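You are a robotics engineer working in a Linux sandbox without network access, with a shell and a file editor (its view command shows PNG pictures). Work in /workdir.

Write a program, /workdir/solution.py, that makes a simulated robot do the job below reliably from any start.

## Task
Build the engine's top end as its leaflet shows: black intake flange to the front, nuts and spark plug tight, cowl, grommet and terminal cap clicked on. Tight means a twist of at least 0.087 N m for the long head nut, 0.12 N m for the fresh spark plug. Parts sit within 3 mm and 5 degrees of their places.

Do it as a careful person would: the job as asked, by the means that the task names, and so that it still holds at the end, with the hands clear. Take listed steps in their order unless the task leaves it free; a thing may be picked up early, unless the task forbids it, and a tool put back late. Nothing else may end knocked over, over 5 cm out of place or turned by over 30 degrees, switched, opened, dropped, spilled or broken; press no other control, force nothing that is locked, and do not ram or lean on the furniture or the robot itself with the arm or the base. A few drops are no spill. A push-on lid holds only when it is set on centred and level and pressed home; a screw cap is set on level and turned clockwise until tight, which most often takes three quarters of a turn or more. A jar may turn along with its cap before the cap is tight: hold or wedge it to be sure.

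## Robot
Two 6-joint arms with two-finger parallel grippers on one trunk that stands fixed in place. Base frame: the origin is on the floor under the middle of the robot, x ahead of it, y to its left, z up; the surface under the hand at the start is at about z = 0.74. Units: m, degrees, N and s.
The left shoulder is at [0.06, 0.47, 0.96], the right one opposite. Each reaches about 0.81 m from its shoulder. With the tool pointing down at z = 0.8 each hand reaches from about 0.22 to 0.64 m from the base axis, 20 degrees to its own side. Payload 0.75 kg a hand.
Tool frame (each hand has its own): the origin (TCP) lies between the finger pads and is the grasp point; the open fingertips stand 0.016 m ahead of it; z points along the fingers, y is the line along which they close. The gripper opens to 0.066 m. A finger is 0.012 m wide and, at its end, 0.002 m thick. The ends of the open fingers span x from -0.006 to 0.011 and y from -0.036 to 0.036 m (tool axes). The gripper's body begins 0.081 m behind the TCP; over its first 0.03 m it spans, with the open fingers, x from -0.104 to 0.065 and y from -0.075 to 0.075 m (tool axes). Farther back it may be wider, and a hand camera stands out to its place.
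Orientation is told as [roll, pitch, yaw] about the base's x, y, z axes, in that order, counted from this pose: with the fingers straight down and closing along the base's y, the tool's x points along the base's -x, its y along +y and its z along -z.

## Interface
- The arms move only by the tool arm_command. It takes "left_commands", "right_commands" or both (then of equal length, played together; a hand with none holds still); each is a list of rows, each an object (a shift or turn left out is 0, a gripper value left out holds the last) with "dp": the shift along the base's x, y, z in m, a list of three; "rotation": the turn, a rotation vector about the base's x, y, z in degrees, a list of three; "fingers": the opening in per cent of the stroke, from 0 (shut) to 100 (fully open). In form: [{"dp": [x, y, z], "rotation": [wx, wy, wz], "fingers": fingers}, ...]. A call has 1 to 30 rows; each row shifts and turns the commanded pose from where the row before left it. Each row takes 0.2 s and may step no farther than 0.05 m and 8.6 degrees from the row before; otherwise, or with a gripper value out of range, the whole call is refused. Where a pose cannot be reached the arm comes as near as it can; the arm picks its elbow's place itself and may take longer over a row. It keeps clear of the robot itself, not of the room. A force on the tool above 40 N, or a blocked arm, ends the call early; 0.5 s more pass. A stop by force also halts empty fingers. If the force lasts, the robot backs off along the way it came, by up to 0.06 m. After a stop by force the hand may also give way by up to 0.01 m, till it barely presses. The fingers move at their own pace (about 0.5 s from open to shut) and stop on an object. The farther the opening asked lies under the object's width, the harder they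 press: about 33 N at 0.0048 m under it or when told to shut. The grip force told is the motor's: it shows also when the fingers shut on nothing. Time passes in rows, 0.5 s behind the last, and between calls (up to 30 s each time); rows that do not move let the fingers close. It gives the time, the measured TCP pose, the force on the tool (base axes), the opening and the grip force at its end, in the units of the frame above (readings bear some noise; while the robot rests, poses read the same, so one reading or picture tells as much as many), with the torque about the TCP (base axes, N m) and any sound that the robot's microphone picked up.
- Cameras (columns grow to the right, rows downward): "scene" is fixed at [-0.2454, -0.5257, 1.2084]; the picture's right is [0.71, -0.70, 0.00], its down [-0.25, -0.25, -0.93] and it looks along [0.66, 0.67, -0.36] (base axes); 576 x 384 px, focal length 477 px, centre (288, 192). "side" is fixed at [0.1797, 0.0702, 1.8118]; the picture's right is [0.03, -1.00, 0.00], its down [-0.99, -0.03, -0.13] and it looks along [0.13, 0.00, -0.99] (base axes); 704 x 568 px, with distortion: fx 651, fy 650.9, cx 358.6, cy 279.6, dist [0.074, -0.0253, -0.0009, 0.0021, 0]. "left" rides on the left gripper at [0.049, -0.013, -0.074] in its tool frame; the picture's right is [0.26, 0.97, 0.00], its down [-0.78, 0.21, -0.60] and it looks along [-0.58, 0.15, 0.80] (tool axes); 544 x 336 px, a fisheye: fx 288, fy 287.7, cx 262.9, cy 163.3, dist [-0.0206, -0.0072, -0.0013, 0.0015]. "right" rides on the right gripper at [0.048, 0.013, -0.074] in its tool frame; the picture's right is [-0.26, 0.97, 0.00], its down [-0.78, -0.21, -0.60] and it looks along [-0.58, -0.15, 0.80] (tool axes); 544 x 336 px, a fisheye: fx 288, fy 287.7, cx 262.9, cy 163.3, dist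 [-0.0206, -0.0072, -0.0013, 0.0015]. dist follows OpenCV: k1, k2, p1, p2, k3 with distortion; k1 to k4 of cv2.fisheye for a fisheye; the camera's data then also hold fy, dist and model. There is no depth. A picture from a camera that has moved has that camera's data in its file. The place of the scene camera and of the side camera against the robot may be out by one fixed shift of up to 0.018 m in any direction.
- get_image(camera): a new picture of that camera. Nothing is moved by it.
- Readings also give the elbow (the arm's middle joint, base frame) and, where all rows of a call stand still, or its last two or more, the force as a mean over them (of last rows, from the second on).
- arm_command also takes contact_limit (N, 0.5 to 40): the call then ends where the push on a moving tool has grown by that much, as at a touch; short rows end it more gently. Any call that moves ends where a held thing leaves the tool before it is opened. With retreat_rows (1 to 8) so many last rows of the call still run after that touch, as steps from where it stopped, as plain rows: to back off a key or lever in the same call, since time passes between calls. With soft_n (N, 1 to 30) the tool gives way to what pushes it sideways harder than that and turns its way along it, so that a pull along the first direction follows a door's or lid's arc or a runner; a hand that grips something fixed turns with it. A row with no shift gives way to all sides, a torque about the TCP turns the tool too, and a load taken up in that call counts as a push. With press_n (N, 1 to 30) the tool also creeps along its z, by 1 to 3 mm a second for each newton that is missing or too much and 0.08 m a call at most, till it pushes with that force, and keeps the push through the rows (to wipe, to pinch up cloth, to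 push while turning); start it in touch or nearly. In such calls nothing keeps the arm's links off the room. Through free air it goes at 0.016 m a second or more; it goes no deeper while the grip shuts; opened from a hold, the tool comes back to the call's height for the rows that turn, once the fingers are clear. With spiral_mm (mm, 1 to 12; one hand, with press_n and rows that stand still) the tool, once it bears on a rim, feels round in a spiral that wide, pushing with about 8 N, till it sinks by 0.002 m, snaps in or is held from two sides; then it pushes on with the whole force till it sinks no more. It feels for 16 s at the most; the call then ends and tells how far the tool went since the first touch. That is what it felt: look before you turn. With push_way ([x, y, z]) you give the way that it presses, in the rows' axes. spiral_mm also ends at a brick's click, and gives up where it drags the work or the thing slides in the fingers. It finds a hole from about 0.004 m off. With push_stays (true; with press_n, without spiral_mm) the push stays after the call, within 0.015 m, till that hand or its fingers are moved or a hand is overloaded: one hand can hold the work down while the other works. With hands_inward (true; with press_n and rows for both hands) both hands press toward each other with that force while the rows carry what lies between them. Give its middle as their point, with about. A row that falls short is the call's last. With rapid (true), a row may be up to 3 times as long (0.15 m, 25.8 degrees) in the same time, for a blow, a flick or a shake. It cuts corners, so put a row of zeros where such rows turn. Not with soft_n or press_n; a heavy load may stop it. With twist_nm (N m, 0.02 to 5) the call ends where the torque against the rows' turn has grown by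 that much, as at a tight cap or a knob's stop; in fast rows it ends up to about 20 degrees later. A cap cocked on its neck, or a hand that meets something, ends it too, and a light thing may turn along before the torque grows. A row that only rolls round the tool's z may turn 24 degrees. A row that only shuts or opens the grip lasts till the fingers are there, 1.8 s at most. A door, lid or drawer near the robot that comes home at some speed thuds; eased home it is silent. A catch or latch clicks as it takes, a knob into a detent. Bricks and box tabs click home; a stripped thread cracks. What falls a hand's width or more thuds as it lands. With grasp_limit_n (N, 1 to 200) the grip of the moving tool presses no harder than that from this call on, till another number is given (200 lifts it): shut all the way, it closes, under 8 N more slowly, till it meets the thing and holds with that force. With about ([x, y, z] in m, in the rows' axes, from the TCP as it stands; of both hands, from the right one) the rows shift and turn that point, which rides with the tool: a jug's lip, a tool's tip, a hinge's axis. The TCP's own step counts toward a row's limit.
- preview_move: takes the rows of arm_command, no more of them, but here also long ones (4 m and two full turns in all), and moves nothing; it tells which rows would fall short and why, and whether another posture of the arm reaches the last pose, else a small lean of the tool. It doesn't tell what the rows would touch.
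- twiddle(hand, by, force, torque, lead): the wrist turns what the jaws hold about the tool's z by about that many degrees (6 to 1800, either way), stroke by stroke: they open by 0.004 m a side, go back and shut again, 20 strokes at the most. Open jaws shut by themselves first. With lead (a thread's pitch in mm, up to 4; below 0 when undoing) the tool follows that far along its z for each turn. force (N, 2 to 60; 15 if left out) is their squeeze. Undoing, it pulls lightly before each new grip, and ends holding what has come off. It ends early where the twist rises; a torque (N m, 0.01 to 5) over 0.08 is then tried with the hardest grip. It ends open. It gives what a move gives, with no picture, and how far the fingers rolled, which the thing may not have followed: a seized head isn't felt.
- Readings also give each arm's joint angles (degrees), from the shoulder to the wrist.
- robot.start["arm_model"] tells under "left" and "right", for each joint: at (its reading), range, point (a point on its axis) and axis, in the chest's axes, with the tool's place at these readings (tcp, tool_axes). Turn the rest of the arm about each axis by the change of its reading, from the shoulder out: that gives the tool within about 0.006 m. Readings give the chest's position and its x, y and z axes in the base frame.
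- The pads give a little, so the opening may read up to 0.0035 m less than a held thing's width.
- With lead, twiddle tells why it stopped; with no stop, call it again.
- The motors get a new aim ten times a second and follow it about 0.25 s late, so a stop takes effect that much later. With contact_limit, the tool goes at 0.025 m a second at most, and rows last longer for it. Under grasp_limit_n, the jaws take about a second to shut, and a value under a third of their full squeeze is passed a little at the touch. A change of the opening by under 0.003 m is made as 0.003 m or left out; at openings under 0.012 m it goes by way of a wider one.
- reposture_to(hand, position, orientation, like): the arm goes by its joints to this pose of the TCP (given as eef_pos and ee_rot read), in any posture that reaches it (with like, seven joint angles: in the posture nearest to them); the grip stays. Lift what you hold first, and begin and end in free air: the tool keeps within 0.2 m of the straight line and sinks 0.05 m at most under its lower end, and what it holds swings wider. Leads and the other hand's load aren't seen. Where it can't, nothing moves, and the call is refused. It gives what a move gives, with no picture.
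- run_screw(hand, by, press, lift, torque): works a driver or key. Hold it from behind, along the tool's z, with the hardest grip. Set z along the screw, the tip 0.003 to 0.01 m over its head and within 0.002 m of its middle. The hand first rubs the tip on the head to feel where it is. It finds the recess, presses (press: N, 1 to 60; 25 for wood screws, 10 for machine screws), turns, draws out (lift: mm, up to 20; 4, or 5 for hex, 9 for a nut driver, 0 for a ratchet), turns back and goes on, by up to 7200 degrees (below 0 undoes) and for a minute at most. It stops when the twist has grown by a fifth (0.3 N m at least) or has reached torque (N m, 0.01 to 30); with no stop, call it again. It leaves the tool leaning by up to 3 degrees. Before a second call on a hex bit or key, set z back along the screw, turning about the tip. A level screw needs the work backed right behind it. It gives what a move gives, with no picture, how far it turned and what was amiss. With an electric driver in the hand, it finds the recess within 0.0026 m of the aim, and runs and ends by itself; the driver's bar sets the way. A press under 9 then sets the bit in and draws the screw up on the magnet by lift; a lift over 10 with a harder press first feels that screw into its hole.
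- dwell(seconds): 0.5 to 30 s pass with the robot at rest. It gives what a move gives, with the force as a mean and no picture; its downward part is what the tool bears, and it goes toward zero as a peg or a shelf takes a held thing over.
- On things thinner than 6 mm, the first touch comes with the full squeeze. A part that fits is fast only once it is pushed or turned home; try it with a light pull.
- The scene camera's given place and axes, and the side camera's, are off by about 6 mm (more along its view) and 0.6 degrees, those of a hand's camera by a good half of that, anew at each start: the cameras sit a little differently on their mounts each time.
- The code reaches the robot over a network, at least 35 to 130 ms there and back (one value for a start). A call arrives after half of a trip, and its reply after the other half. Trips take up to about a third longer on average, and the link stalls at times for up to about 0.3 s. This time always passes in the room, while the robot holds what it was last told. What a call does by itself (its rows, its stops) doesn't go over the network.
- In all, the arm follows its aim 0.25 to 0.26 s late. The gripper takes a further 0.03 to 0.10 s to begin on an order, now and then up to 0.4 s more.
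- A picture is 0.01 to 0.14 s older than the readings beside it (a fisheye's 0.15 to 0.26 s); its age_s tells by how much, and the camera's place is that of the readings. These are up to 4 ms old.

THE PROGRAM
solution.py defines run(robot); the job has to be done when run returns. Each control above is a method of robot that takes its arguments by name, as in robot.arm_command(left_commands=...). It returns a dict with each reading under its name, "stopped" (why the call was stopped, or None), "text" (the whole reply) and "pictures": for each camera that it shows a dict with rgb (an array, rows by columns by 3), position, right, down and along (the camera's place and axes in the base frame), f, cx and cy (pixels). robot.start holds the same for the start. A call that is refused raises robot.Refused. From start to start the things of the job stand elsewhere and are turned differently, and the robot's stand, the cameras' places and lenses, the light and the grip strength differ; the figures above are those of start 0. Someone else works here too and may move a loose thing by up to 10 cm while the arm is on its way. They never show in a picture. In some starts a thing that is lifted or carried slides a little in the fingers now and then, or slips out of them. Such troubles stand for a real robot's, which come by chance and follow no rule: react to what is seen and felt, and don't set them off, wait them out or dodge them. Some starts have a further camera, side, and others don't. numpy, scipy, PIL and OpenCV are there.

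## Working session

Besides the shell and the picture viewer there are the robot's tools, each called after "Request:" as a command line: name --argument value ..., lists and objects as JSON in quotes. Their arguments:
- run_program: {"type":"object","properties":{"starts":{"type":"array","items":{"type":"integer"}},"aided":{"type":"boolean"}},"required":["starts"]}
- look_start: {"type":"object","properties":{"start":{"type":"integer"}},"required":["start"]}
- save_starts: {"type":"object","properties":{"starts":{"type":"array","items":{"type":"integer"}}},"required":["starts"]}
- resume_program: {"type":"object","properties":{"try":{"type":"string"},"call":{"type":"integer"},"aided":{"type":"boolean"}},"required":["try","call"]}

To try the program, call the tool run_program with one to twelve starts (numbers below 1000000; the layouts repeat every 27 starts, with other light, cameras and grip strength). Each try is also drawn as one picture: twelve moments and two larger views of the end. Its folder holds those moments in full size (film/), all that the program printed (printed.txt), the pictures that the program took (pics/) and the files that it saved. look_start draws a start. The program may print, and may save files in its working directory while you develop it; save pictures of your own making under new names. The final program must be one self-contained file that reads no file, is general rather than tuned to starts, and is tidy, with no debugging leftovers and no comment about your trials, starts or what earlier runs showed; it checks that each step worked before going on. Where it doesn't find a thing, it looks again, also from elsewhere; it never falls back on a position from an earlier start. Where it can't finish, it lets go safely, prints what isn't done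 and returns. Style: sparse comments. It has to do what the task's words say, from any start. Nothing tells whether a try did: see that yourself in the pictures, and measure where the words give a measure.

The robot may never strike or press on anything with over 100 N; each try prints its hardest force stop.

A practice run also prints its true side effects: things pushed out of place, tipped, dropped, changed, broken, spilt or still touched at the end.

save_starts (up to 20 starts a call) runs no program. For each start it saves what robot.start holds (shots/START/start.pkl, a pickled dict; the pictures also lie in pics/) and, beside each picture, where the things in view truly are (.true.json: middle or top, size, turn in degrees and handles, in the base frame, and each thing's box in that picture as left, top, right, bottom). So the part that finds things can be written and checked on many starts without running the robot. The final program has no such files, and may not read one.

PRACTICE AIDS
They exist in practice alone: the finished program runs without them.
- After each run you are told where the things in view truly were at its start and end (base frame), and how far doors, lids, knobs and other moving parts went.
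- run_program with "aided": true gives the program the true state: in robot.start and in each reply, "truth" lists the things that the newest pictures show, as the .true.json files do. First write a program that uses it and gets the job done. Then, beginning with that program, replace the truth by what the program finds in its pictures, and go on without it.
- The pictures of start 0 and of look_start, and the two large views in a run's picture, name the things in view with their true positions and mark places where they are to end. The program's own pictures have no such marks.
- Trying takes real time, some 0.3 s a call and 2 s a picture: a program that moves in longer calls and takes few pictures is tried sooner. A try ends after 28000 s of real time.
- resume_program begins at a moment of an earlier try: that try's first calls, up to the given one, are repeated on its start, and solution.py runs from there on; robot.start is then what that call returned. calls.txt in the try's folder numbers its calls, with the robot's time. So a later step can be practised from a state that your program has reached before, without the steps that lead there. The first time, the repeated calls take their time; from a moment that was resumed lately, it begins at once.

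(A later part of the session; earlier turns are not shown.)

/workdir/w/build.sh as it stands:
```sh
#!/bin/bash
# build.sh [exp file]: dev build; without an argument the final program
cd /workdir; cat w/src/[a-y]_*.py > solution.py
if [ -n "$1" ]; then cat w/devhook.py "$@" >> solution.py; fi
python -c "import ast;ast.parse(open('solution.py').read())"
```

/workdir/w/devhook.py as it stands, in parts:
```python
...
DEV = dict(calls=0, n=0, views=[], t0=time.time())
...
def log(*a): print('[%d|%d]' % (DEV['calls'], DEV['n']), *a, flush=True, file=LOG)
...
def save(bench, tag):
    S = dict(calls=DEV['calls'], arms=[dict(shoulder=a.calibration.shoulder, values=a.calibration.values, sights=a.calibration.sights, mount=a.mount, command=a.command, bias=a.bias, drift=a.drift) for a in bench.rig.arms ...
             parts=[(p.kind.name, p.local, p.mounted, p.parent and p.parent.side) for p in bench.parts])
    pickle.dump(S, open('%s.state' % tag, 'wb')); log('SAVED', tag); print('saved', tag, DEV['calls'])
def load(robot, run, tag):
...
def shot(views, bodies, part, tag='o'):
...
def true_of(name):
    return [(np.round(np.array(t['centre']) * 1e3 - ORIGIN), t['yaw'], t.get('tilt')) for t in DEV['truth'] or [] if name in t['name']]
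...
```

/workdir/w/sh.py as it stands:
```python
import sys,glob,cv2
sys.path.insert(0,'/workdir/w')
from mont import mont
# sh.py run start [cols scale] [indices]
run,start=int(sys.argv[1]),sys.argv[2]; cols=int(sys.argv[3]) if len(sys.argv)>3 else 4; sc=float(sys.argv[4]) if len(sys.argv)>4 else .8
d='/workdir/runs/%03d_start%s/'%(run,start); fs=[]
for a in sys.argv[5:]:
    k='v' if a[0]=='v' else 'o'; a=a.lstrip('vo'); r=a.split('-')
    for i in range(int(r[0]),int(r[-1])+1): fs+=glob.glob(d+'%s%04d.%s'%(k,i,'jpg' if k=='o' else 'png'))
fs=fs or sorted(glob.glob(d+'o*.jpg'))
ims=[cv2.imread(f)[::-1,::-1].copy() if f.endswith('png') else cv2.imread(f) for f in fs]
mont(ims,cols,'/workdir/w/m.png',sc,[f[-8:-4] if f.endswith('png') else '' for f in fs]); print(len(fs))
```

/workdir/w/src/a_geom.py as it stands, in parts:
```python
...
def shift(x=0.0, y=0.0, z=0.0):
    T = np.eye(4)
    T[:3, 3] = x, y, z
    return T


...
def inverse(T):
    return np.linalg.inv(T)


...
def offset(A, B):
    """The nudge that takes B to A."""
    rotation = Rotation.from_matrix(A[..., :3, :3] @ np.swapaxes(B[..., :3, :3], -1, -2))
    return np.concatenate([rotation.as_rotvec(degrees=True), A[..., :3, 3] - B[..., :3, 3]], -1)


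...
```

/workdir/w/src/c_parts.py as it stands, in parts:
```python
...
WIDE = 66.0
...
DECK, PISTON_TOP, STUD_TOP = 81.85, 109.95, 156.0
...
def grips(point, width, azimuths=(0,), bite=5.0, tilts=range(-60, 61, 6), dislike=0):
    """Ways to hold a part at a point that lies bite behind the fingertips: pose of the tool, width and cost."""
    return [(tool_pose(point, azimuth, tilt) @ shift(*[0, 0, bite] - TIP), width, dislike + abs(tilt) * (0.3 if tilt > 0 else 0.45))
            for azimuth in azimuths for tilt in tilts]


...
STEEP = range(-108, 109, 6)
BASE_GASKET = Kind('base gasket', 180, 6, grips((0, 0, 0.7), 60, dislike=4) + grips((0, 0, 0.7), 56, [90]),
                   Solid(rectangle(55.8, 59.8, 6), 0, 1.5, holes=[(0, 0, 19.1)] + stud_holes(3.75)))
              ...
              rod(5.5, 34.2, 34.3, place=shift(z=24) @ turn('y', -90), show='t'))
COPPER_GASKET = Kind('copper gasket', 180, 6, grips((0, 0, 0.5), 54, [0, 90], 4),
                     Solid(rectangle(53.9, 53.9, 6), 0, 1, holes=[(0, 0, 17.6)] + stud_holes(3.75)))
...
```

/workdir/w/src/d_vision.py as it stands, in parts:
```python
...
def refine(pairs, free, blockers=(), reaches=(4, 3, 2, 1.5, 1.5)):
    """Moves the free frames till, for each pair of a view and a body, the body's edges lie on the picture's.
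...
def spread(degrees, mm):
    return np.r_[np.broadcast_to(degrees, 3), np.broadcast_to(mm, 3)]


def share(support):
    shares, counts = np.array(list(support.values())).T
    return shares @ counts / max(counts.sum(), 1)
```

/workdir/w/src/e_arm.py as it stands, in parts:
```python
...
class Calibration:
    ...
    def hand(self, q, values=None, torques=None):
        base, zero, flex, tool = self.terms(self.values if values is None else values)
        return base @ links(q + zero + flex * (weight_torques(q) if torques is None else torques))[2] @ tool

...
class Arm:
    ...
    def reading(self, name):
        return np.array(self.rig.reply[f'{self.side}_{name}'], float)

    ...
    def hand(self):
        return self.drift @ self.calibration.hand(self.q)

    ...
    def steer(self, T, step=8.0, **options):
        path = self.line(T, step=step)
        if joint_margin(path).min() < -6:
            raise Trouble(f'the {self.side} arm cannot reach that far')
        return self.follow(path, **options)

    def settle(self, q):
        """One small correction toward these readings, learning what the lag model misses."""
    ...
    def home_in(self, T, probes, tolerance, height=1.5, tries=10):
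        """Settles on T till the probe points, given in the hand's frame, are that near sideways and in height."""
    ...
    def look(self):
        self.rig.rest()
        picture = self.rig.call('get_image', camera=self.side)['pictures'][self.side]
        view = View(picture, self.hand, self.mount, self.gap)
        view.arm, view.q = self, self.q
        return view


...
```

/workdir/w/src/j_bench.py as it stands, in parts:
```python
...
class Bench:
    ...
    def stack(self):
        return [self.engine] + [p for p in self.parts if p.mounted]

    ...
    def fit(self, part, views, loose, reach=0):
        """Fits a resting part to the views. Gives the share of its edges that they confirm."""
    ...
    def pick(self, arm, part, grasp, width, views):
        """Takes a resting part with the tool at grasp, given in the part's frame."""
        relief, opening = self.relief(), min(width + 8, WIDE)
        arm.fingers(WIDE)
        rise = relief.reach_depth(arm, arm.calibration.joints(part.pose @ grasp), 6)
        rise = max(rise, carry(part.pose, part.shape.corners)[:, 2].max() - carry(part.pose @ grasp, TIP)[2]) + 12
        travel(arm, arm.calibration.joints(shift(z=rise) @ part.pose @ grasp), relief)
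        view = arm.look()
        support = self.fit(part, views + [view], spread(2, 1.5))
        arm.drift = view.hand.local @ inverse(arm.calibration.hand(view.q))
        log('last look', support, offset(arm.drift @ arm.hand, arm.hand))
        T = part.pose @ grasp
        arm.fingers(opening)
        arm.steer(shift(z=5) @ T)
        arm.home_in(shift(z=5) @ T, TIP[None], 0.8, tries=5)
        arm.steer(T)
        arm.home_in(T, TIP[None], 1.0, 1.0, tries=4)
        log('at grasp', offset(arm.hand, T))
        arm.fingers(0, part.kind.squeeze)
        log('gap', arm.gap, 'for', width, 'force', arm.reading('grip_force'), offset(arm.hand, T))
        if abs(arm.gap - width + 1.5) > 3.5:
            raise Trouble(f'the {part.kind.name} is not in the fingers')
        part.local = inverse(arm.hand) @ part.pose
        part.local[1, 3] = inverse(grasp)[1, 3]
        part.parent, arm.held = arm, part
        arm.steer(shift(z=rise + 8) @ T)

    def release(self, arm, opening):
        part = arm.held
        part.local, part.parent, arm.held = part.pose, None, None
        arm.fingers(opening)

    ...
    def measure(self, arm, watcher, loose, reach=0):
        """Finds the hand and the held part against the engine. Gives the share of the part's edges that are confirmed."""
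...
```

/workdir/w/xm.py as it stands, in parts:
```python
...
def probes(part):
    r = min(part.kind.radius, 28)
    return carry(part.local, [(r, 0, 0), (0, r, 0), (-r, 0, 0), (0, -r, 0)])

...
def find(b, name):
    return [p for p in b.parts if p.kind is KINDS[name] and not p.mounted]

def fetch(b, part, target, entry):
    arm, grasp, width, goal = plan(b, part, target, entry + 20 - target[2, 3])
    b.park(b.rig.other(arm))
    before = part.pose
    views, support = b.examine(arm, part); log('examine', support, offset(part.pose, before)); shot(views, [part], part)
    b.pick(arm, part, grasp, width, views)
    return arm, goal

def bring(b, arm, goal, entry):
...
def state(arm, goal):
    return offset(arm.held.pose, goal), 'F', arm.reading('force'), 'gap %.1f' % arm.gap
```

View /workdir/w/m.png

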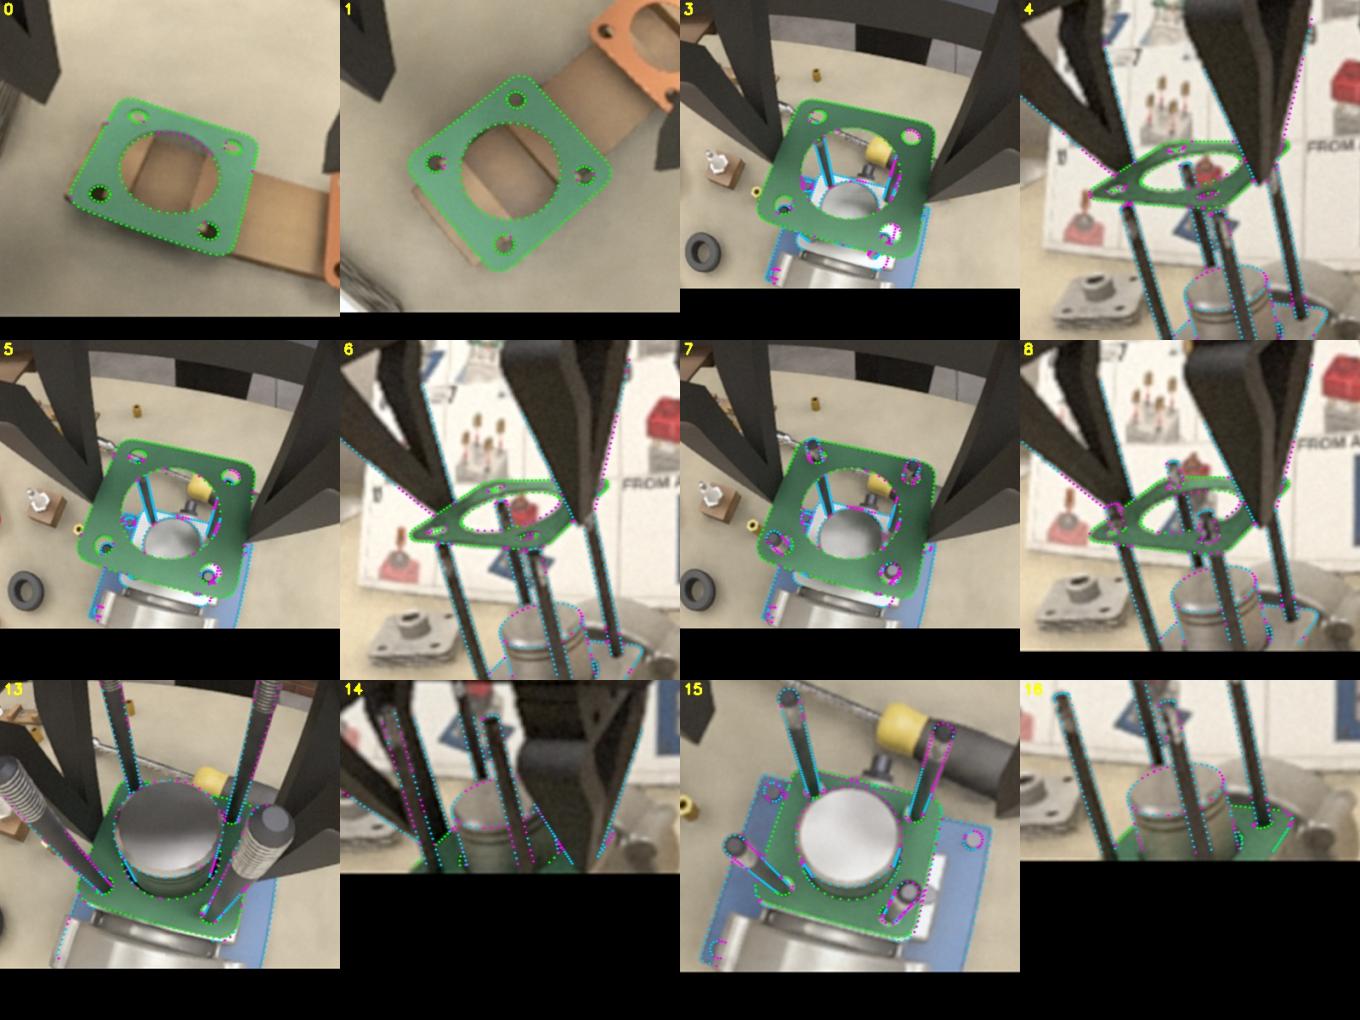

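```bash
cd /workdir; cat > w/x7.py <<'EOF'
def run(robot):
    b = load(robot, 17, 'base')
    for name, z0, stops in (('barrel', DECK + 1.5, (148, 118, 104, DECK + 4)), ('copper', DECK + 49.5, (148, DECK + 49.5 + 5)), ('head', DECK + 50.5, (148, DECK + 53))):
        part = find(b, name)[0]; target = shift(z=z0)
        arm, goal = fetch(b, part, target, STUD_TOP)
        watcher, up = bring(b, arm, goal, STUD_TOP)
        save(b, 'over' + name)
        log(arm.home_in(up(STUD_TOP + 3) @ inverse(part.local), probes(part), 0.45), *state(arm, goal))
        for z in stops:
            arm.steer(up(z) @ inverse(part.local), step=10); log(z, *state(arm, goal))
            log('sup', b.measure(arm, watcher, spread(2, 1)), *state(arm, goal))
        b.release(arm, min(arm.gap + 10, WIDE))
        arm.steer(shift(z=STUD_TOP + 12 - arm.hand[2, 3] + 17) @ arm.hand)
        part.local, part.mounted = goal, True
        views = [arm.look(), watcher.look()]
        log('check', b.fit(part, views, spread(1, 1)), offset(part.pose, goal), true_of(name)); shot(views, b.stack(), part)
        save(b, name)
EOF
w/build.sh w/xm.py w/x7.py
```

```text
(no output)
```

Request:
resume_program --try "017_start0" --call 197 --aided true

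```text
start 0: the program crashed; ended at 380 s after 83 calls; force stops 0; side effects: none; picture: runs/018_start0/film.png
truly, at the start (base frame, m): base gasket middle [0.305, 0.3, 0.756], turned -90.0 degrees; cylinder barrel middle [0.309, 0.404, 0.764], turned -166.0 degrees; copper head gasket middle [0.304, 0.21, 0.756], turned -88.0 degrees; cylinder head middle [0.531, 0.213, 0.754], turned 114.0 degrees; head washer middle [0.281, -0.141, 0.747], turned -85.0 degrees; head washer middle [0.285, -0.173, 0.756], turned -90.0 degrees; head washer middle [0.284, -0.205, 0.747], turned -88.0 degrees; head washer middle [0.285, -0.251, 0.751], turned -88.0 degrees; long head nut middle [0.427, -0.07, 0.748], turned -81.0 degrees; long head nut middle [0.264, -0.065, 0.748], turned -127.0 degrees; long head nut middle [0.351, -0.142, 0.748], turned -102.0 degrees; long head nut middle [0.319, -0.155, 0.748], turned -92.0 degrees; fresh spark plug middle [0.415, -0.12, 0.767], turned -90.0 degrees; red cowl middle [0.45, -0.223, 0.761], turned 48.0 degrees; cowl grommet middle [0.507, -0.106, 0.747], turned -97.0 degrees; terminal cap middle [0.56, -0.138, 0.756], turned -68.0 degrees
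truly, at the end (base frame, m): base gasket middle [0.44, 0.03, 0.823], turned 90.0 degrees; cylinder barrel middle [0.437, 0.03, 0.848], turned -90.0 degrees; copper head gasket middle [0.316, 0.207, 0.756], turned -84.0 degrees; cylinder head middle [0.531, 0.213, 0.754], turned 114.0 degrees; head washer middle [0.281, -0.141, 0.747], turned -85.0 degrees; head washer middle [0.285, -0.173, 0.756], turned -90.0 degrees; head washer middle [0.284, -0.205, 0.747], turned -88.0 degrees; head washer middle [0.285, -0.251, 0.751], turned -88.0 degrees; long head nut middle [0.427, -0.07, 0.748], turned -81.0 degrees; long head nut middle [0.264, -0.065, 0.748], turned -127.0 degrees; long head nut middle [0.351, -0.142, 0.748], turned -102.0 degrees; long head nut middle [0.319, -0.155, 0.748], turned -92.0 degrees; fresh spark plug middle [0.415, -0.12, 0.767], turned -90.0 degrees; red cowl middle [0.45, -0.223, 0.761], turned 48.0 degrees; cowl grommet middle [0.507, -0.106, 0.747], turned -97.0 degrees; terminal cap middle [0.56, -0.138, 0.756], turned -68.0 degrees
saved overbarrel 226
saved barrel 257
Traceback (most recent call last):
  File "solution.py", line 1286, in run
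    watcher, up = bring(b, arm, goal, STUD_TOP)
                  ~~~~~^^^^^^^^^^^^^^^^^^^^^^^^
  File "solution.py", line 1273, in bring
    travel(arm, arm.calibration.joints(up(entry + 16) @ inverse(part.local)), b.relief())
    ~~~~~~^^^^^^^^^^^^^^^^^^^^^^^^^^^^^^^^^^^^^^^^^^^^^^^^^^^^^^^^^^^^^^^^^^^^^^^^^^^^^^^
  File "solution.py", line 866, in travel
    raise Trouble(f'the {arm.side} arm was stopped on its way')
<run_path>.Trouble: the left arm was stopped on its way
```

```bash
cd /workdir; cut -c1-230 runs/018_start0/log.txt | sed 's/\.0\]/]/g'
```

```text
[197|0] plan left 53 19.34738704472452 1.4864610312216564 1.0609260135028624 16.8 tilt 6.000000000000026
[197|0] plan right 0 inf inf inf 27.0 tilt 59.999999999999986
[205|2] examine 0.923699421965318 [ 0.35 -0.11 -0.05  0.02 -0.09 -0.11]
[209|3] last look 0.9202302631578947 [ 0.01 -0.03  0.01 -0.04  0.03 -0.29]
[215|3] at grasp [-0.06 -0.05 -0.02 -0.46 -0.82  0.14]
[216|3] gap 15.5 for 16 force 33.0 [ 0.01  0.07  0.08 -0.55 -0.69 -0.14]
[217|3] watch [200.    10.    98.02   0.  ] 38.902748208527996
[222|5] measure [[0.77, 342], [0.75, 48], [0.5, 149], [0.76, 156], [0.72, 64]] hand [ 0.08  0.39  0.04 -0.82 -0.16 -0.34] grip [ 0.24 -0.04 -1.24 -0.71 -0.18 -0.13] gap 15.5
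[222|5] sup 0.6863543788187373 [-0.06  0.89  0.98 -3.71 -1.01 82.45]
[226|7] measure [[0.75, 343], [0.63, 49], [0.68, 449], [0.81, 121], [0.57, 67]] hand [-0.04  0.02  0.15 -0.21 -0.24 -0.63] grip [ 0.45 -0.2  -0.02 -0.17 -0.29 -0.08] gap 15.5
[226|7] sup 0.7095959595959596 [-0.1   0.3   0.09 -1.72  0.59 71.93]
[226|7] SAVED overbarrel
[236|7] False [ 0.21  0.32 -0.08 -1.72  0.87 70.26] F [ 1.4 -1.5 -4.2] gap 15.5
[237|7] 148 [ 0.19  0.4   0.2  -1.77  0.58 59.96] F [ 0.  -0.9 -1.3] gap 15.5
[240|9] measure [[0.73, 343], [0.66, 35], [0.52, 445], [0.78, 77], [0.74, 70]] hand [ 0.31 -0.05  0.24  0.4  -0.4  -0.48] grip [-0.05  0.06 -0.    0.02  0.01 -0.03] gap 15.5
[240|9] sup 0.6142131979695431 [ 0.55  0.41  0.34 -1.4   0.37 58.88] F [ 1.  -0.9 -0.2] gap 15.5
[241|9] 118 [ 0.26  0.13 -0.06 -0.84  0.51 29.96] F [-0.1 -1.4 -0.1] gap 15.5
[244|11] measure [[0.77, 343], [0.61, 51], [0.6, 407], [0.0, 0], [0.8, 74]] hand [-0.18 -0.23  0.04  0.5   0.07  0.74] grip [-0.01  0.01 -0.01  0.   -0.   -0.03] gap 15.5
[244|11] sup 0.68 [ 0.09 -0.09 -0.02 -0.14  0.62 29.89] F [ 1.3 -1.2 -0.9] gap 15.5
[245|11] 104 [ 0.27  0.22 -0.   -0.82  0.55 16.32] F [ 0.2 -1.9 -0.6] gap 15.5
[248|13] measure [[0.7, 314], [0.51, 78], [0.63, 326], [0.69, 55], [0.65, 78]] hand [ 0.    0.   -0.07  0.34  0.26  0.4 ] grip [ 0.12 -0.05 -0.05 -0.01 -0.09 -0.03] gap 15.5
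[248|13] sup 0.6640625 [ 0.15  0.18 -0.03 -0.51  0.72 16.65] F [ 0.9 -1.8 -1. ] gap 15.5
[249|13] 85.85 [ 0.03  0.09 -0.02 -0.58  0.44  0.08] F [ 0.8  0.1 -0.6] gap 15.5
[252|15] measure [[0.72, 301], [0.55, 119], [0.69, 271], [0.67, 90], [0.72, 81]] hand [ 0.01 -0.21 -0.14  0.03 -0.08  0.01] grip [-0.13  0.34  0.13  0.29  0.15 -0.49] gap 15.5
[252|15] sup 0.708041958041958 [ 0.19  0.21 -0.17 -0.53  0.62 -0.26] F [ 2.  -1.4  6.9] gap 15.5
[257|17] check 0.7915993537964459 [ 0.1   0.02 -0.07 -0.32  0.4  -0.1 ] [(array([ -3.,   0., 108.]), -90.0, 0)]
[257|17] SAVED barrel
[257|17] plan left 32 3.5486377068241346 0.9533808924160547 0.79525681440808 1.7999999999999998 tilt 6.000000000000026
[257|17] plan right 0 inf inf 84.76153338351057 27.0 tilt 59.999999999999986
[264|19] examine 0.9587912087912088 [-0.14  0.71  0.03 -0.05 -0.31  0.1 ]
[268|20] last look 0.9387040280210157 [-0.04  0.03 -0.    0.03 -0.09 -0.23]
[276|20] at grasp [-0.18 -0.02  0.26 -0.12 -0.95  0.4 ]
[277|20] gap 53.5 for 54 force 6.8 [ 0.    0.19  0.24 -0.95 -0.18  0.92]
[278|20] watch [240.    10.    83.02   0.  ] 49.04127495335669
[280|20] STOP arm_command stopped in row 6 (left hand): the held thing left the tool; the commanded pose is now the measured one []
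```

```bash
cd /workdir; tail -12 runs/018_start0/calls.txt | cut -c1-260; ls runs/018_start0/film; python w/sh.py 18 0 4 .85 3-4 7-8 13-18
```

```text
269 361.9 s arm_command
270 363.1 s arm_command
271 363.9 s arm_command
272 364.7 s arm_command
273 365.6 s arm_command
274 366.4 s arm_command
275 367.2 s arm_command
276 368.0 s arm_command
277 369.6 s arm_command
278 371.1 s arm_command
279 376.4 s arm_command
280 379.5 s arm_command
00_201s.png
01_213s.png
02_224s.png
03_240s.png
04_253s.png
05_266s.png
06_296s.png
07_314s.png
08_331s.png
09_350s.png
10_370s.png
11_380s.png
10
```

View /workdir/w/m.png

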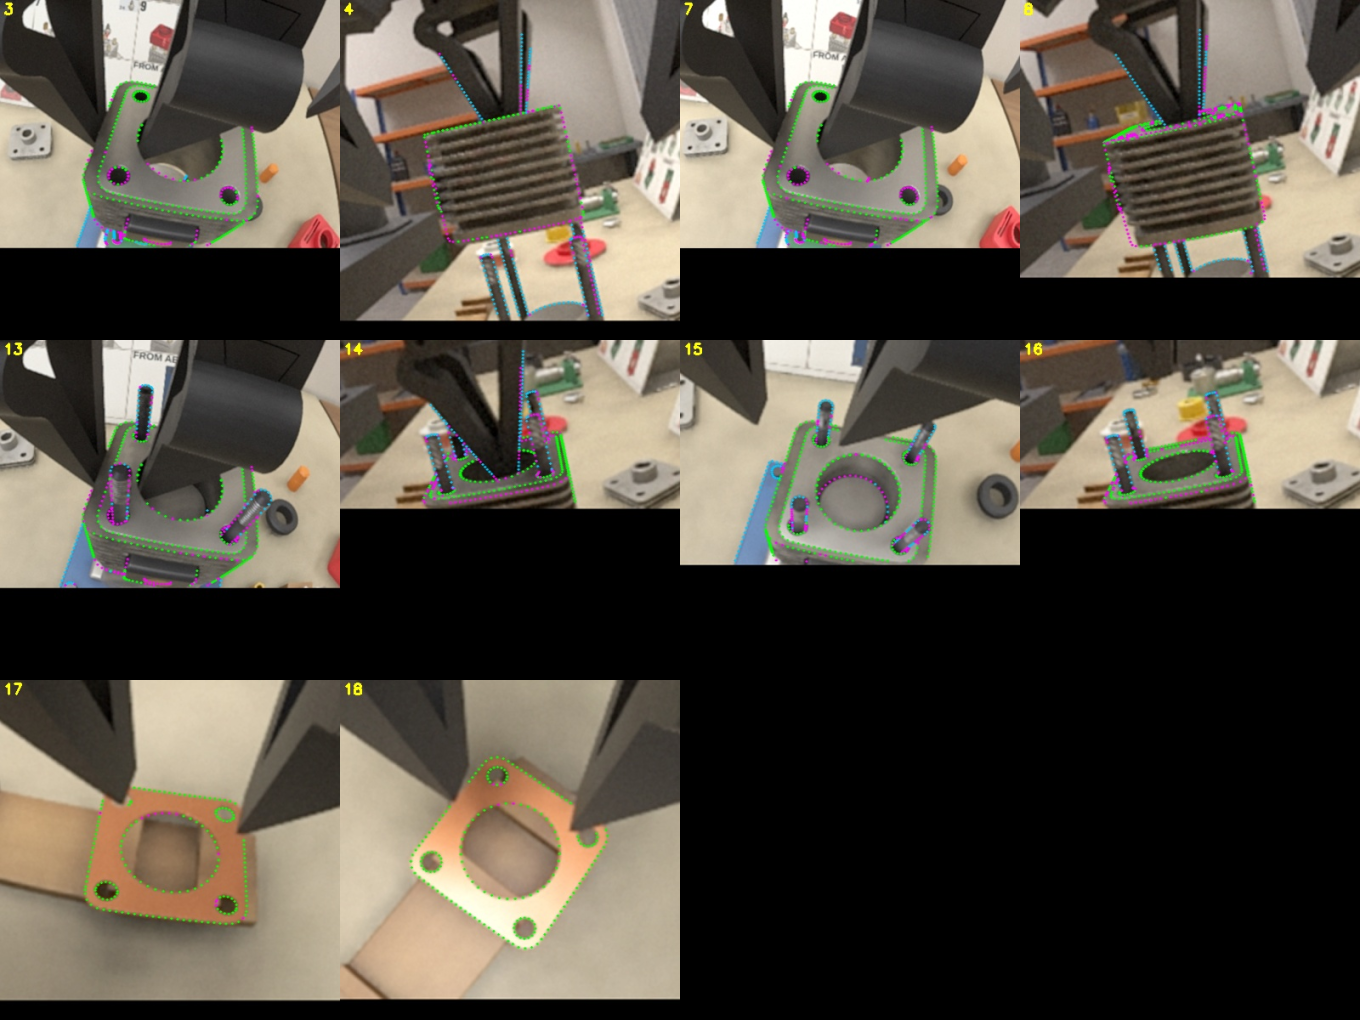

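View /workdir/runs/018_start0/film.png

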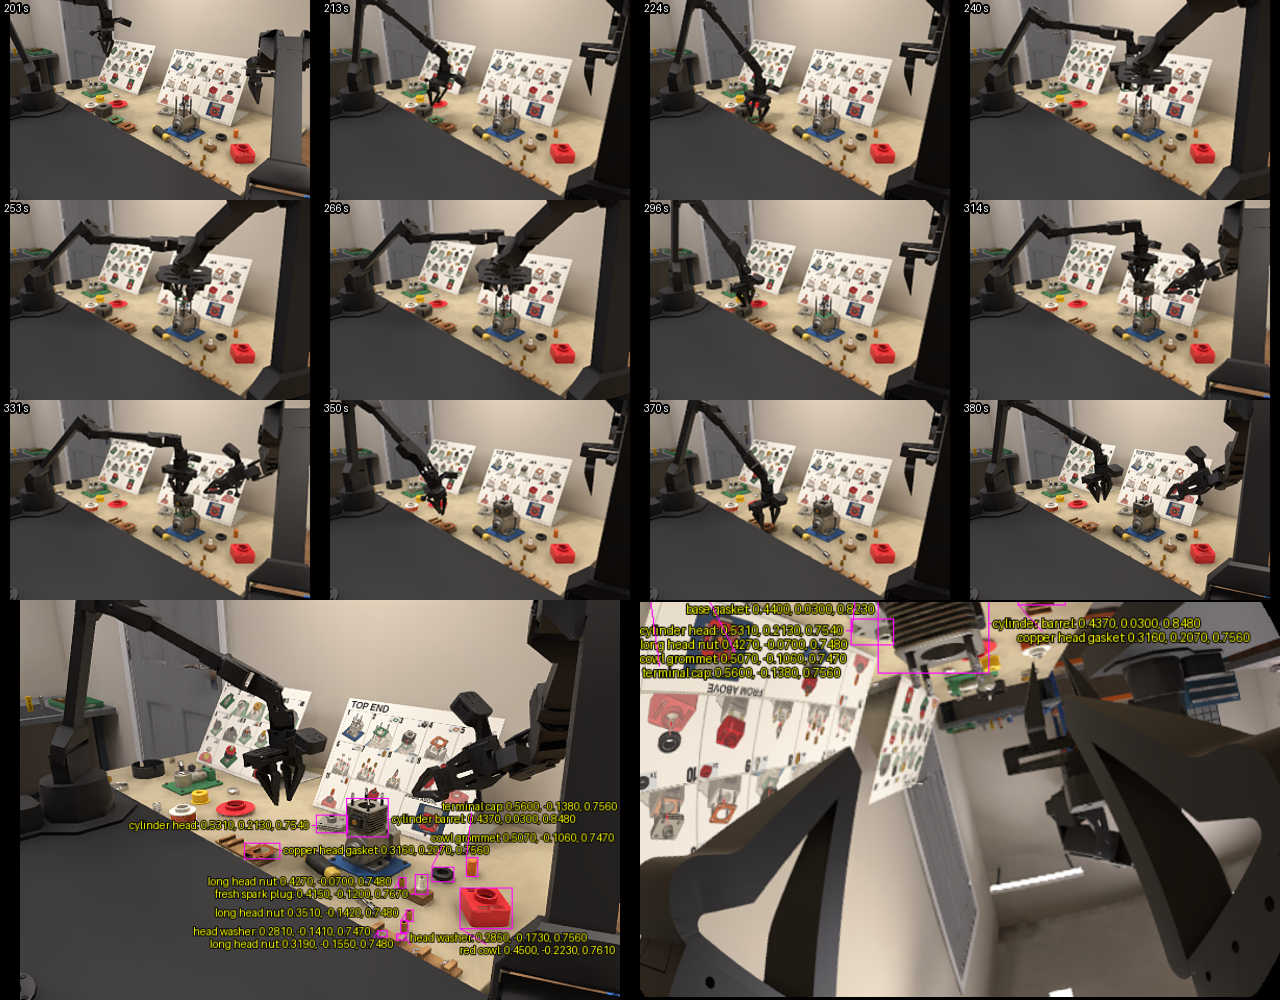

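```bash
cd /workdir; python - <<'EOF'
import re
p='w/src/c_parts.py'; s=open(p).read()
s=s.replace("grips((0, 0, 0.7), 60, dislike=4) + grips((0, 0, 0.7), 56, [90])","grips((0, 0, 0.7), 60, bite=8, dislike=4) + grips((0, 0, 0.7), 56, [90], 8)")
s=s.replace("grips((0, 0, 0.5), 54, [0, 90], 4)","grips((0, 0, 0.5), 54, [0, 90], 8)")
open(p,'w').write(s)
p='w/src/j_bench.py'; s=open(p).read()
s=s.replace("""        arm.steer(shift(z=rise + 8) @ T)
""","""        if DEV.get('track'): inhand(arm, 'closed'); arm.steer(shift(z=4) @ T); inhand(arm, 'up4')
        arm.steer(shift(z=rise + 8) @ T)
        if DEV.get('track'): inhand(arm, 'up')
""")
open(p,'w').write(s)
EOF
cat >> w/xm.py <<'EOF'

def inhand(arm, tag):
    part, own = arm.held, arm.look(); part.parent = own.hand; before = part.local
    sup, H = refine([(own, part)], {part: (before, spread(3, 2))}, [], (9, 7, 5, 4, 3, 2, 1.5, 1.5)); shot([own], [part], part)
    part.parent = arm; log('inhand', tag, '%.2f' % share(sup), offset(part.local, before), 'gap %.1f' % arm.gap, arm.reading('grip_force'))
EOF
cat > w/x7.py <<'EOF'
def run(robot):
    b = load(robot, 18, 'barrel'); DEV['track'] = 1
    for name, z0, stops in (('copper', DECK + 49.5, (148, DECK + 49.5 + 9)), ('head', DECK + 50.5, (148, DECK + 53))):
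        part = find(b, name)[0]; target = shift(z=z0)
        arm, goal = fetch(b, part, target, STUD_TOP)
        watcher, up = bring(b, arm, goal, STUD_TOP)
        save(b, 'over' + name)
        log(arm.home_in(up(STUD_TOP + 3) @ inverse(part.local), probes(part), 0.45), *state(arm, goal))
        for z in stops:
            arm.steer(up(z) @ inverse(part.local), step=10); log(z, *state(arm, goal))
            log('sup', b.measure(arm, watcher, spread(2, 1)), *state(arm, goal))
        b.release(arm, min(arm.gap + 10, WIDE))
        arm.steer(shift(z=STUD_TOP + 18 - arm.hand[2, 3] + 17) @ arm.hand)
        part.local, part.mounted = goal, True
        views = [arm.look(), watcher.look()]
        log('check', b.fit(part, views, spread(1, 1)), offset(part.pose, goal), true_of(name)); shot(views, b.stack(), part)
        save(b, name)
EOF
w/build.sh w/xm.py w/x7.py
cat > w/lg.sh <<'EOF'
#!/bin/bash
# lg.sh [run] [start]: log of a run, squeezed
cd /workdir; if [ -n "$1" ]; then d=$(ls -d runs/$(printf %03d $1)_start${2:-*} | head -1); else d=$(ls -dt runs/* | head -1); fi; echo $d
sed -E 's/\.0\]/]/g; s/([0-9]\.[0-9]{2})[0-9]+/\1/g; s/ +/ /g; s/\[ /[/g; s/ \]/]/g; s/np.float64//g' $d/log.txt | cut -c1-240
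EOF
chmod +x w/lg.sh
```

```text
(no output)
```

Request:
resume_program --try "018_start0" --call 257 --aided true

```text
start 0: the program ran to its end; ended at 471 s after 112 calls; force stops 0; side effects: top end head is still touched; picture: runs/019_start0/film.png
truly, at the start (base frame, m): base gasket middle [0.305, 0.3, 0.756], turned -90.0 degrees; cylinder barrel middle [0.309, 0.404, 0.764], turned -166.0 degrees; copper head gasket middle [0.304, 0.21, 0.756], turned -88.0 degrees; cylinder head middle [0.531, 0.213, 0.754], turned 114.0 degrees; head washer middle [0.281, -0.141, 0.747], turned -85.0 degrees; head washer middle [0.285, -0.173, 0.756], turned -90.0 degrees; head washer middle [0.284, -0.205, 0.747], turned -88.0 degrees; head washer middle [0.285, -0.251, 0.751], turned -88.0 degrees; long head nut middle [0.427, -0.07, 0.748], turned -81.0 degrees; long head nut middle [0.264, -0.065, 0.748], turned -127.0 degrees; long head nut middle [0.351, -0.142, 0.748], turned -102.0 degrees; long head nut middle [0.319, -0.155, 0.748], turned -92.0 degrees; fresh spark plug middle [0.415, -0.12, 0.767], turned -90.0 degrees; red cowl middle [0.45, -0.223, 0.761], turned 48.0 degrees; cowl grommet middle [0.507, -0.106, 0.747], turned -97.0 degrees; terminal cap middle [0.56, -0.138, 0.756], turned -68.0 degrees
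truly, at the end (base frame, m): base gasket middle [0.441, 0.03, 0.823], turned 90.0 degrees; cylinder barrel middle [0.437, 0.03, 0.848], turned -90.0 degrees; copper head gasket middle [0.441, 0.03, 0.872], turned -90.0 degrees; cylinder head middle [0.445, 0.024, 0.911], turned 90.0 degrees; head washer middle [0.281, -0.141, 0.747], turned -85.0 degrees; head washer middle [0.285, -0.173, 0.756], turned -90.0 degrees; head washer middle [0.284, -0.205, 0.747], turned -88.0 degrees; head washer middle [0.285, -0.251, 0.751], turned -88.0 degrees; long head nut middle [0.427, -0.07, 0.748], turned -81.0 degrees; long head nut middle [0.264, -0.065, 0.748], turned -127.0 degrees; long head nut middle [0.351, -0.142, 0.748], turned -102.0 degrees; long head nut middle [0.319, -0.155, 0.748], turned -92.0 degrees; fresh spark plug middle [0.415, -0.12, 0.767], turned -90.0 degrees; red cowl middle [0.45, -0.223, 0.761], turned 48.0 degrees; cowl grommet middle [0.507, -0.106, 0.747], turned -97.0 degrees; terminal cap middle [0.56, -0.138, 0.756], turned -68.0 degrees
saved overcopper 292
saved copper 311
saved overhead 348
saved head 369
```

```bash
cd /workdir; w/lg.sh
```

```text
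runs/019_start0
[257|0] plan left 32 3.55 0.95 0.79 1.79 tilt 6.00
[257|0] plan right 0 inf inf 114.77 27.0 tilt 59.99
[264|2] examine 0.94 [-0.3 0.57 -0.03 0.01 -0.31 0.1]
[268|3] last look 0.92 [-0.03 0.01 -0.03 0.19 0.06 -0.11]
[274|3] at grasp [0.11 0.35 -0.29 -0.57 0.56 -0.14]
[275|3] gap 53.5 for 54 force 6.7 [0. 0.25 -0.19 -0.33 0.4 -1.24]
[277|4] inhand closed 0.90 [-0.35 0.03 -0.03 0.12 0.08 0.28] gap 53.5 6.7
[280|5] inhand up4 0.92 [0.02 -0.07 0.02 0.03 -0.01 -0.06] gap 53.5 6.3
[283|6] inhand up 0.96 [0.07 -0.05 0.22 0.01 -0.07 0.02] gap 53.5 7.3
[283|6] watch [240. 10. 83.02 0.] 49.95
[288|8] measure [[0.9, 185], [0.33, 92], [0.57, 190], [0.75, 101], [0.42, 111]] hand [0.15 -0.18 0.19 -0.3 -0.25 -0.13] grip [0.28 -0.04 -0.02 0.02 0.03 -0.02] gap 53.5
[288|8] sup 0.73 [0.14 0.3 0.14 -0.55 0.87 39.72]
[292|10] measure [[0.88, 185], [0.36, 91], [0.42, 195], [0.73, 84], [0.36, 110]] hand [0. -0.22 0.06 -0.08 -0.06 -0.16] grip [-0.06 0.21 -0.01 0.1 -0.05 -0.16] gap 53.5
[292|10] sup 0.64 [0.65 0.16 -0.09 -0.99 1.28 29.57]
[292|10] SAVED overcopper
[298|10] True [-0.03 -0.07 -0.06 0.26 0.28 26.64] F [7.1 -7.5 0.5] gap 53.5
[299|10] 148 [-0.07 0.31 0.07 -0.84 0.07 16.48] F [1. -0.4 0.1] gap 53.5
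[302|12] measure [[0.81, 165], [0.53, 98], [0.46, 163], [0.56, 86], [0.31, 108]] hand [-0.28 0.13 0.06 0.06 -0.03 -0.11] grip [-0.07 -0.19 0.17 -0.1 -0.02 0.22] gap 53.5
[302|12] sup 0.63 [-0.54 0.35 -0.03 -0.83 -0.03 15.86] F [0.3 -0.7 1.7] gap 53.5
[303|12] 140.35 [-0.13 0.09 -0.02 0.92 0.23 9.19] F [2.1 -1. 10.] gap 53.5
[306|14] measure [[0.85, 164], [0.56, 102], [0.61, 164], [0.62, 88], [0.44, 109]] hand [-0.08 0.13 0.18 -0.34 0.12 0.01] grip [-0.32 -0.06 -0.21 -0.1 0.07 0.18] gap 53.5
[306|14] sup 0.72 [-0.27 -0.18 0.42 0.74 0.21 9.04] F [2.3 -1.4 11.6] gap 53.5
[311|16] check 0.75 [-0.09 0.1 0.95 0.3 0.43 0.45] [(array([1., 0., 132.]), -90.0, 0)]
[311|16] SAVED copper
[311|16] plan left 201 4.00 0.24 0.15 3.59 tilt 11.99
[311|16] plan right 0 inf inf 65.84 27.0 tilt 59.99
[318|18] examine 0.75 [-0.04 -0.5 -0.02 0.24 0.01 -1.2]
[322|19] last look 0.74 [0.02 -0.03 -0. -0.18 0.06 -0.07]
[330|19] at grasp [0.25 -0.05 0.2 0.38 -0.42 -0.18]
[331|19] gap 21.8 for 22.6 force 33.1 [0.01 -0.49 0.05 2.02 -1.13 -0.12]
[333|20] inhand closed 0.67 [0.51 -0.42 0.17 -1.16 -0.17 -0.39] gap 21.8 33.1
[336|21] inhand up4 0.67 [-0.02 0.13 0.02 0.09 0.01 -0.08] gap 21.8 33.3
[339|22] inhand up 0.65 [-0.37 0.11 -0.16 0.01 0.05 0.06] gap 21.8 33.1
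[339|22] watch [200. 20. 98.02 40.] 47.04
[344|24] measure [[0.66, 274], [0.89, 38], [0.59, 276], [0.55, 76], [0.61, 103]] hand [-0.01 -0.07 -0.04 -0.83 0.21 0.07] grip [0.01 -0.01 0.11 -0.04 0.09 0.19] gap 21.8
[344|24] sup 0.62 [0.29 0.38 -0.35 -4.35 0.14 35.48]
[348|26] measure [[0.67, 276], [0.86, 44], [0.57, 249], [0.38, 48], [0.67, 105]] hand [-0.08 -0.17 0.03 -0.05 0.21 0.36] grip [-0.12 -0.01 -0.03 -0.04 0.03 0.01] gap 21.8
[348|26] sup 0.62 [0.2 0.04 0.43 -0.04 3.08 26.75]
[348|26] SAVED overhead
[356|26] True [-0.21 0.01 0.14 0.22 -0.49 25.24] F [-2.8 3.1 -1.5] gap 21.8
[357|26] 148 [-0.59 -0.73 0.2 1.72 -1.72 24.35] F [-0.2 0.4 11.8] gap 21.8
[360|28] measure [[0.68, 274], [0.78, 41], [0.66, 249], [0.53, 32], [0.63, 106]] hand [-0. 0. 0.01 -0.29 0.05 0.04] grip [-0.19 0.53 -0.13 0.19 0.07 -0.06] gap 21.8
[360|28] sup 0.66 [-0.11 -0.45 0.38 1.33 -1.49 24.41] F [-0.5 1. 12.6] gap 21.8
[361|28] 134.85 [-1.7 -1.82 0.06 3.93 -3.88 23.25] F [-2.8 2. 18.2] gap 22.0
[364|30] measure [[0.63, 269], [0.82, 40], [0.61, 246], [0.41, 32], [0.7, 105]] hand [-0.08 -0.01 0.01 -0.24 0.09 0.33] grip [-0.11 2.11 -0.03 0.78 0.03 -1.19] gap 21.8
[364|30] sup 0.61 [-0.22 -0.41 0.13 2.96 -3.07 24.52] F [-2.6 2.7 19.4] gap 21.8
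[369|32] check 0.16 [-0.82 0.6 -0.23 -0.3 0.38 -0.29] [(array([1., 0., 132.]), -90.0, 0), (array([5., -6., 171.]), 90.0, 0), (array([-159., -171., 7.]), -85.0, 0), (array([-155., -203., 16.]), -90.0, 0), (array([-156., -235., 7.]), -88.0, 0
[369|32] SAVED head
```

```bash
cd /workdir; python w/sh.py 19 0 4 .85 16-17 19 21-28 31
```

```text
12
```

View /workdir/w/m.png

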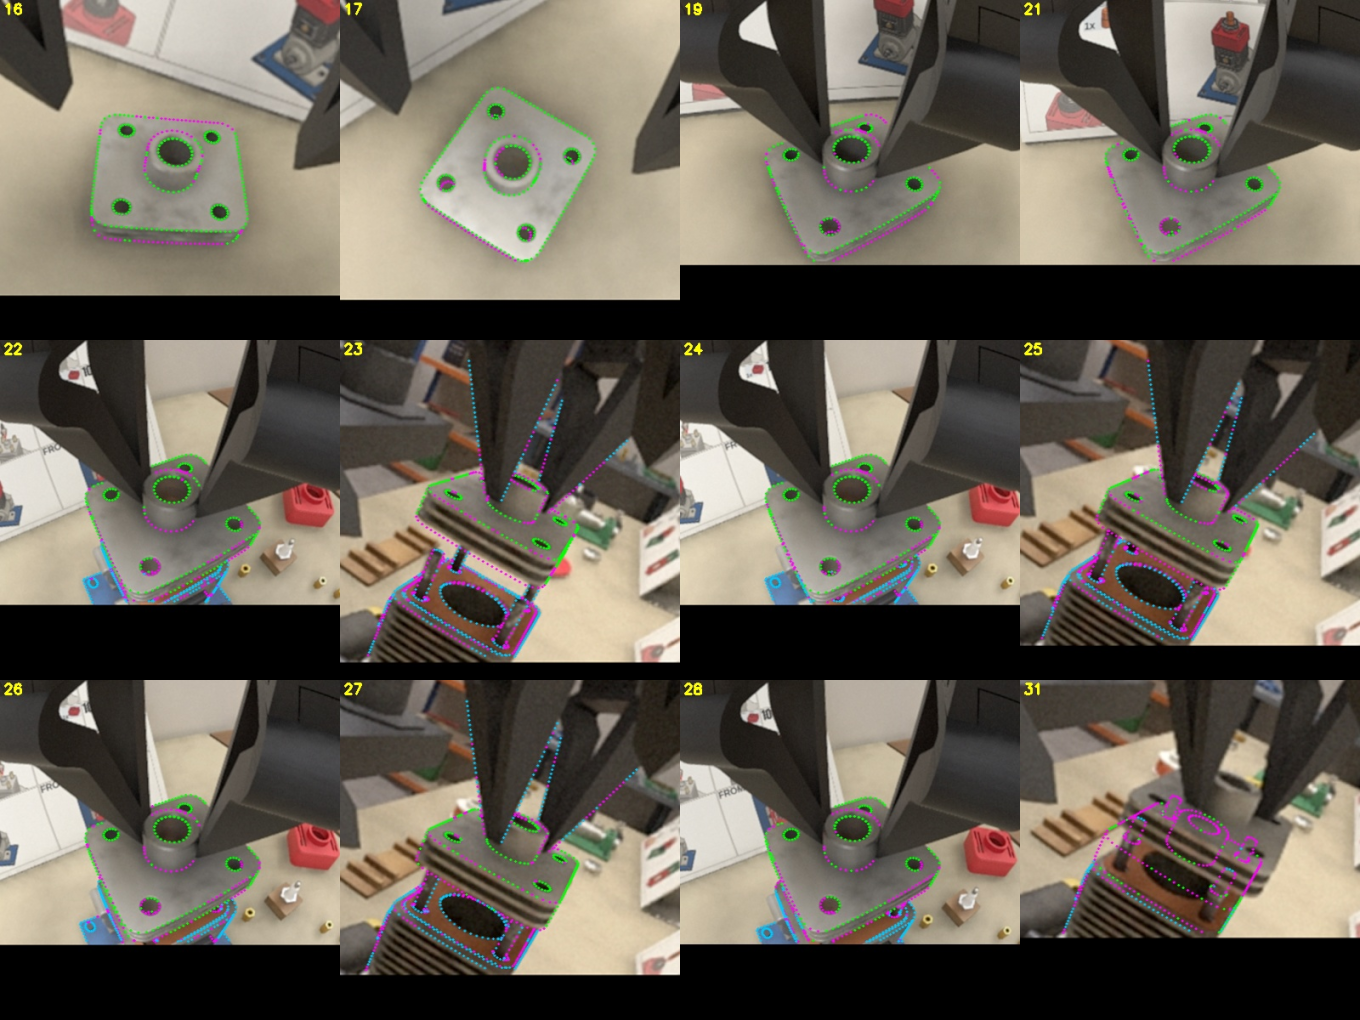

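```bash
cd /workdir; cat > w/x8.py <<'EOF'
def run(robot):
    b = load(robot, 19, 'overhead'); arm = b.rig.left; rng = np.random.default_rng(1)
    arm.steer(shift(z=25) @ arm.hand); q0 = arm.q; out = []
    for k in range(130):
        j = (3, 4, 3, 4, 5, 0, 2, 1)[k % 8]
        q = arm.q; before = q.copy(); c0 = arm.command.copy()
        step = rng.choice([0.07, 0.12, 0.2, 0.35, 0.6]) * (-np.sign(q[j] - q0[j]) if abs(q[j] - q0[j]) > 0.3 else rng.choice([-1, 1]))
        q[j] += step; arm.settle(q)
        out.append((j, step, before, arm.q, c0, arm.command.copy(), arm.bias.copy()))
    pickle.dump(out, open('single.pkl', 'wb')); print(q0)
EOF
w/build.sh w/xm.py w/x8.py
```

```text
(no output)
```

Request:
resume_program --try "019_start0" --call 348 --aided true

```text
start 0: the program ran to its end; ended at 565 s after 131 calls; force stops 0; side effects: top end head is still touched; picture: runs/020_start0/film.png
truly, at the start (base frame, m): base gasket middle [0.305, 0.3, 0.756], turned -90.0 degrees; cylinder barrel middle [0.309, 0.404, 0.764], turned -166.0 degrees; copper head gasket middle [0.304, 0.21, 0.756], turned -88.0 degrees; cylinder head middle [0.531, 0.213, 0.754], turned 114.0 degrees; head washer middle [0.281, -0.141, 0.747], turned -85.0 degrees; head washer middle [0.285, -0.173, 0.756], turned -90.0 degrees; head washer middle [0.284, -0.205, 0.747], turned -88.0 degrees; head washer middle [0.285, -0.251, 0.751], turned -88.0 degrees; long head nut middle [0.427, -0.07, 0.748], turned -81.0 degrees; long head nut middle [0.264, -0.065, 0.748], turned -127.0 degrees; long head nut middle [0.351, -0.142, 0.748], turned -102.0 degrees; long head nut middle [0.319, -0.155, 0.748], turned -92.0 degrees; fresh spark plug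 middle [0.415, -0.12, 0.767], turned -90.0 degrees; red cowl middle [0.45, -0.223, 0.761], turned 48.0 degrees; cowl grommet middle [0.507, -0.106, 0.747], turned -97.0 degrees; terminal cap middle [0.56, -0.138, 0.756], turned -68.0 degrees
truly, at the end (base frame, m): base gasket middle [0.441, 0.03, 0.823], turned 90.0 degrees; cylinder barrel middle [0.437, 0.03, 0.848], turned -90.0 degrees; copper head gasket middle [0.441, 0.03, 0.872], turned -90.0 degrees; cylinder head middle [0.439, 0.036, 0.935], turned 91.0 degrees; head washer middle [0.281, -0.141, 0.747], turned -85.0 degrees; head washer middle [0.285, -0.173, 0.756], turned -90.0 degrees; head washer middle [0.284, -0.205, 0.747], turned -88.0 degrees; head washer middle [0.285, -0.251, 0.751], turned -88.0 degrees; long head nut middle [0.427, -0.07, 0.748], turned -81.0 degrees; long head nut middle [0.264, -0.065, 0.748], turned -127.0 degrees; long head nut middle [0.351, -0.142, 0.748], turned -102.0 degrees; long head nut middle [0.319, -0.155, 0.748], turned -92.0 degrees; fresh spark plug middle [0.415, -0.12, 0.767], turned -90.0 degrees; red cowl middle [0.45, -0.223, 0.761], turned 48.0 degrees; cowl grommet middle [0.507, -0.106, 0.747], turned -97.0 degrees; terminal cap middle [0.56, -0.138, 0.756], turned -68.0 degrees
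[-48.16  39.03  51.1   -2.61  76.98  -7.68]
```

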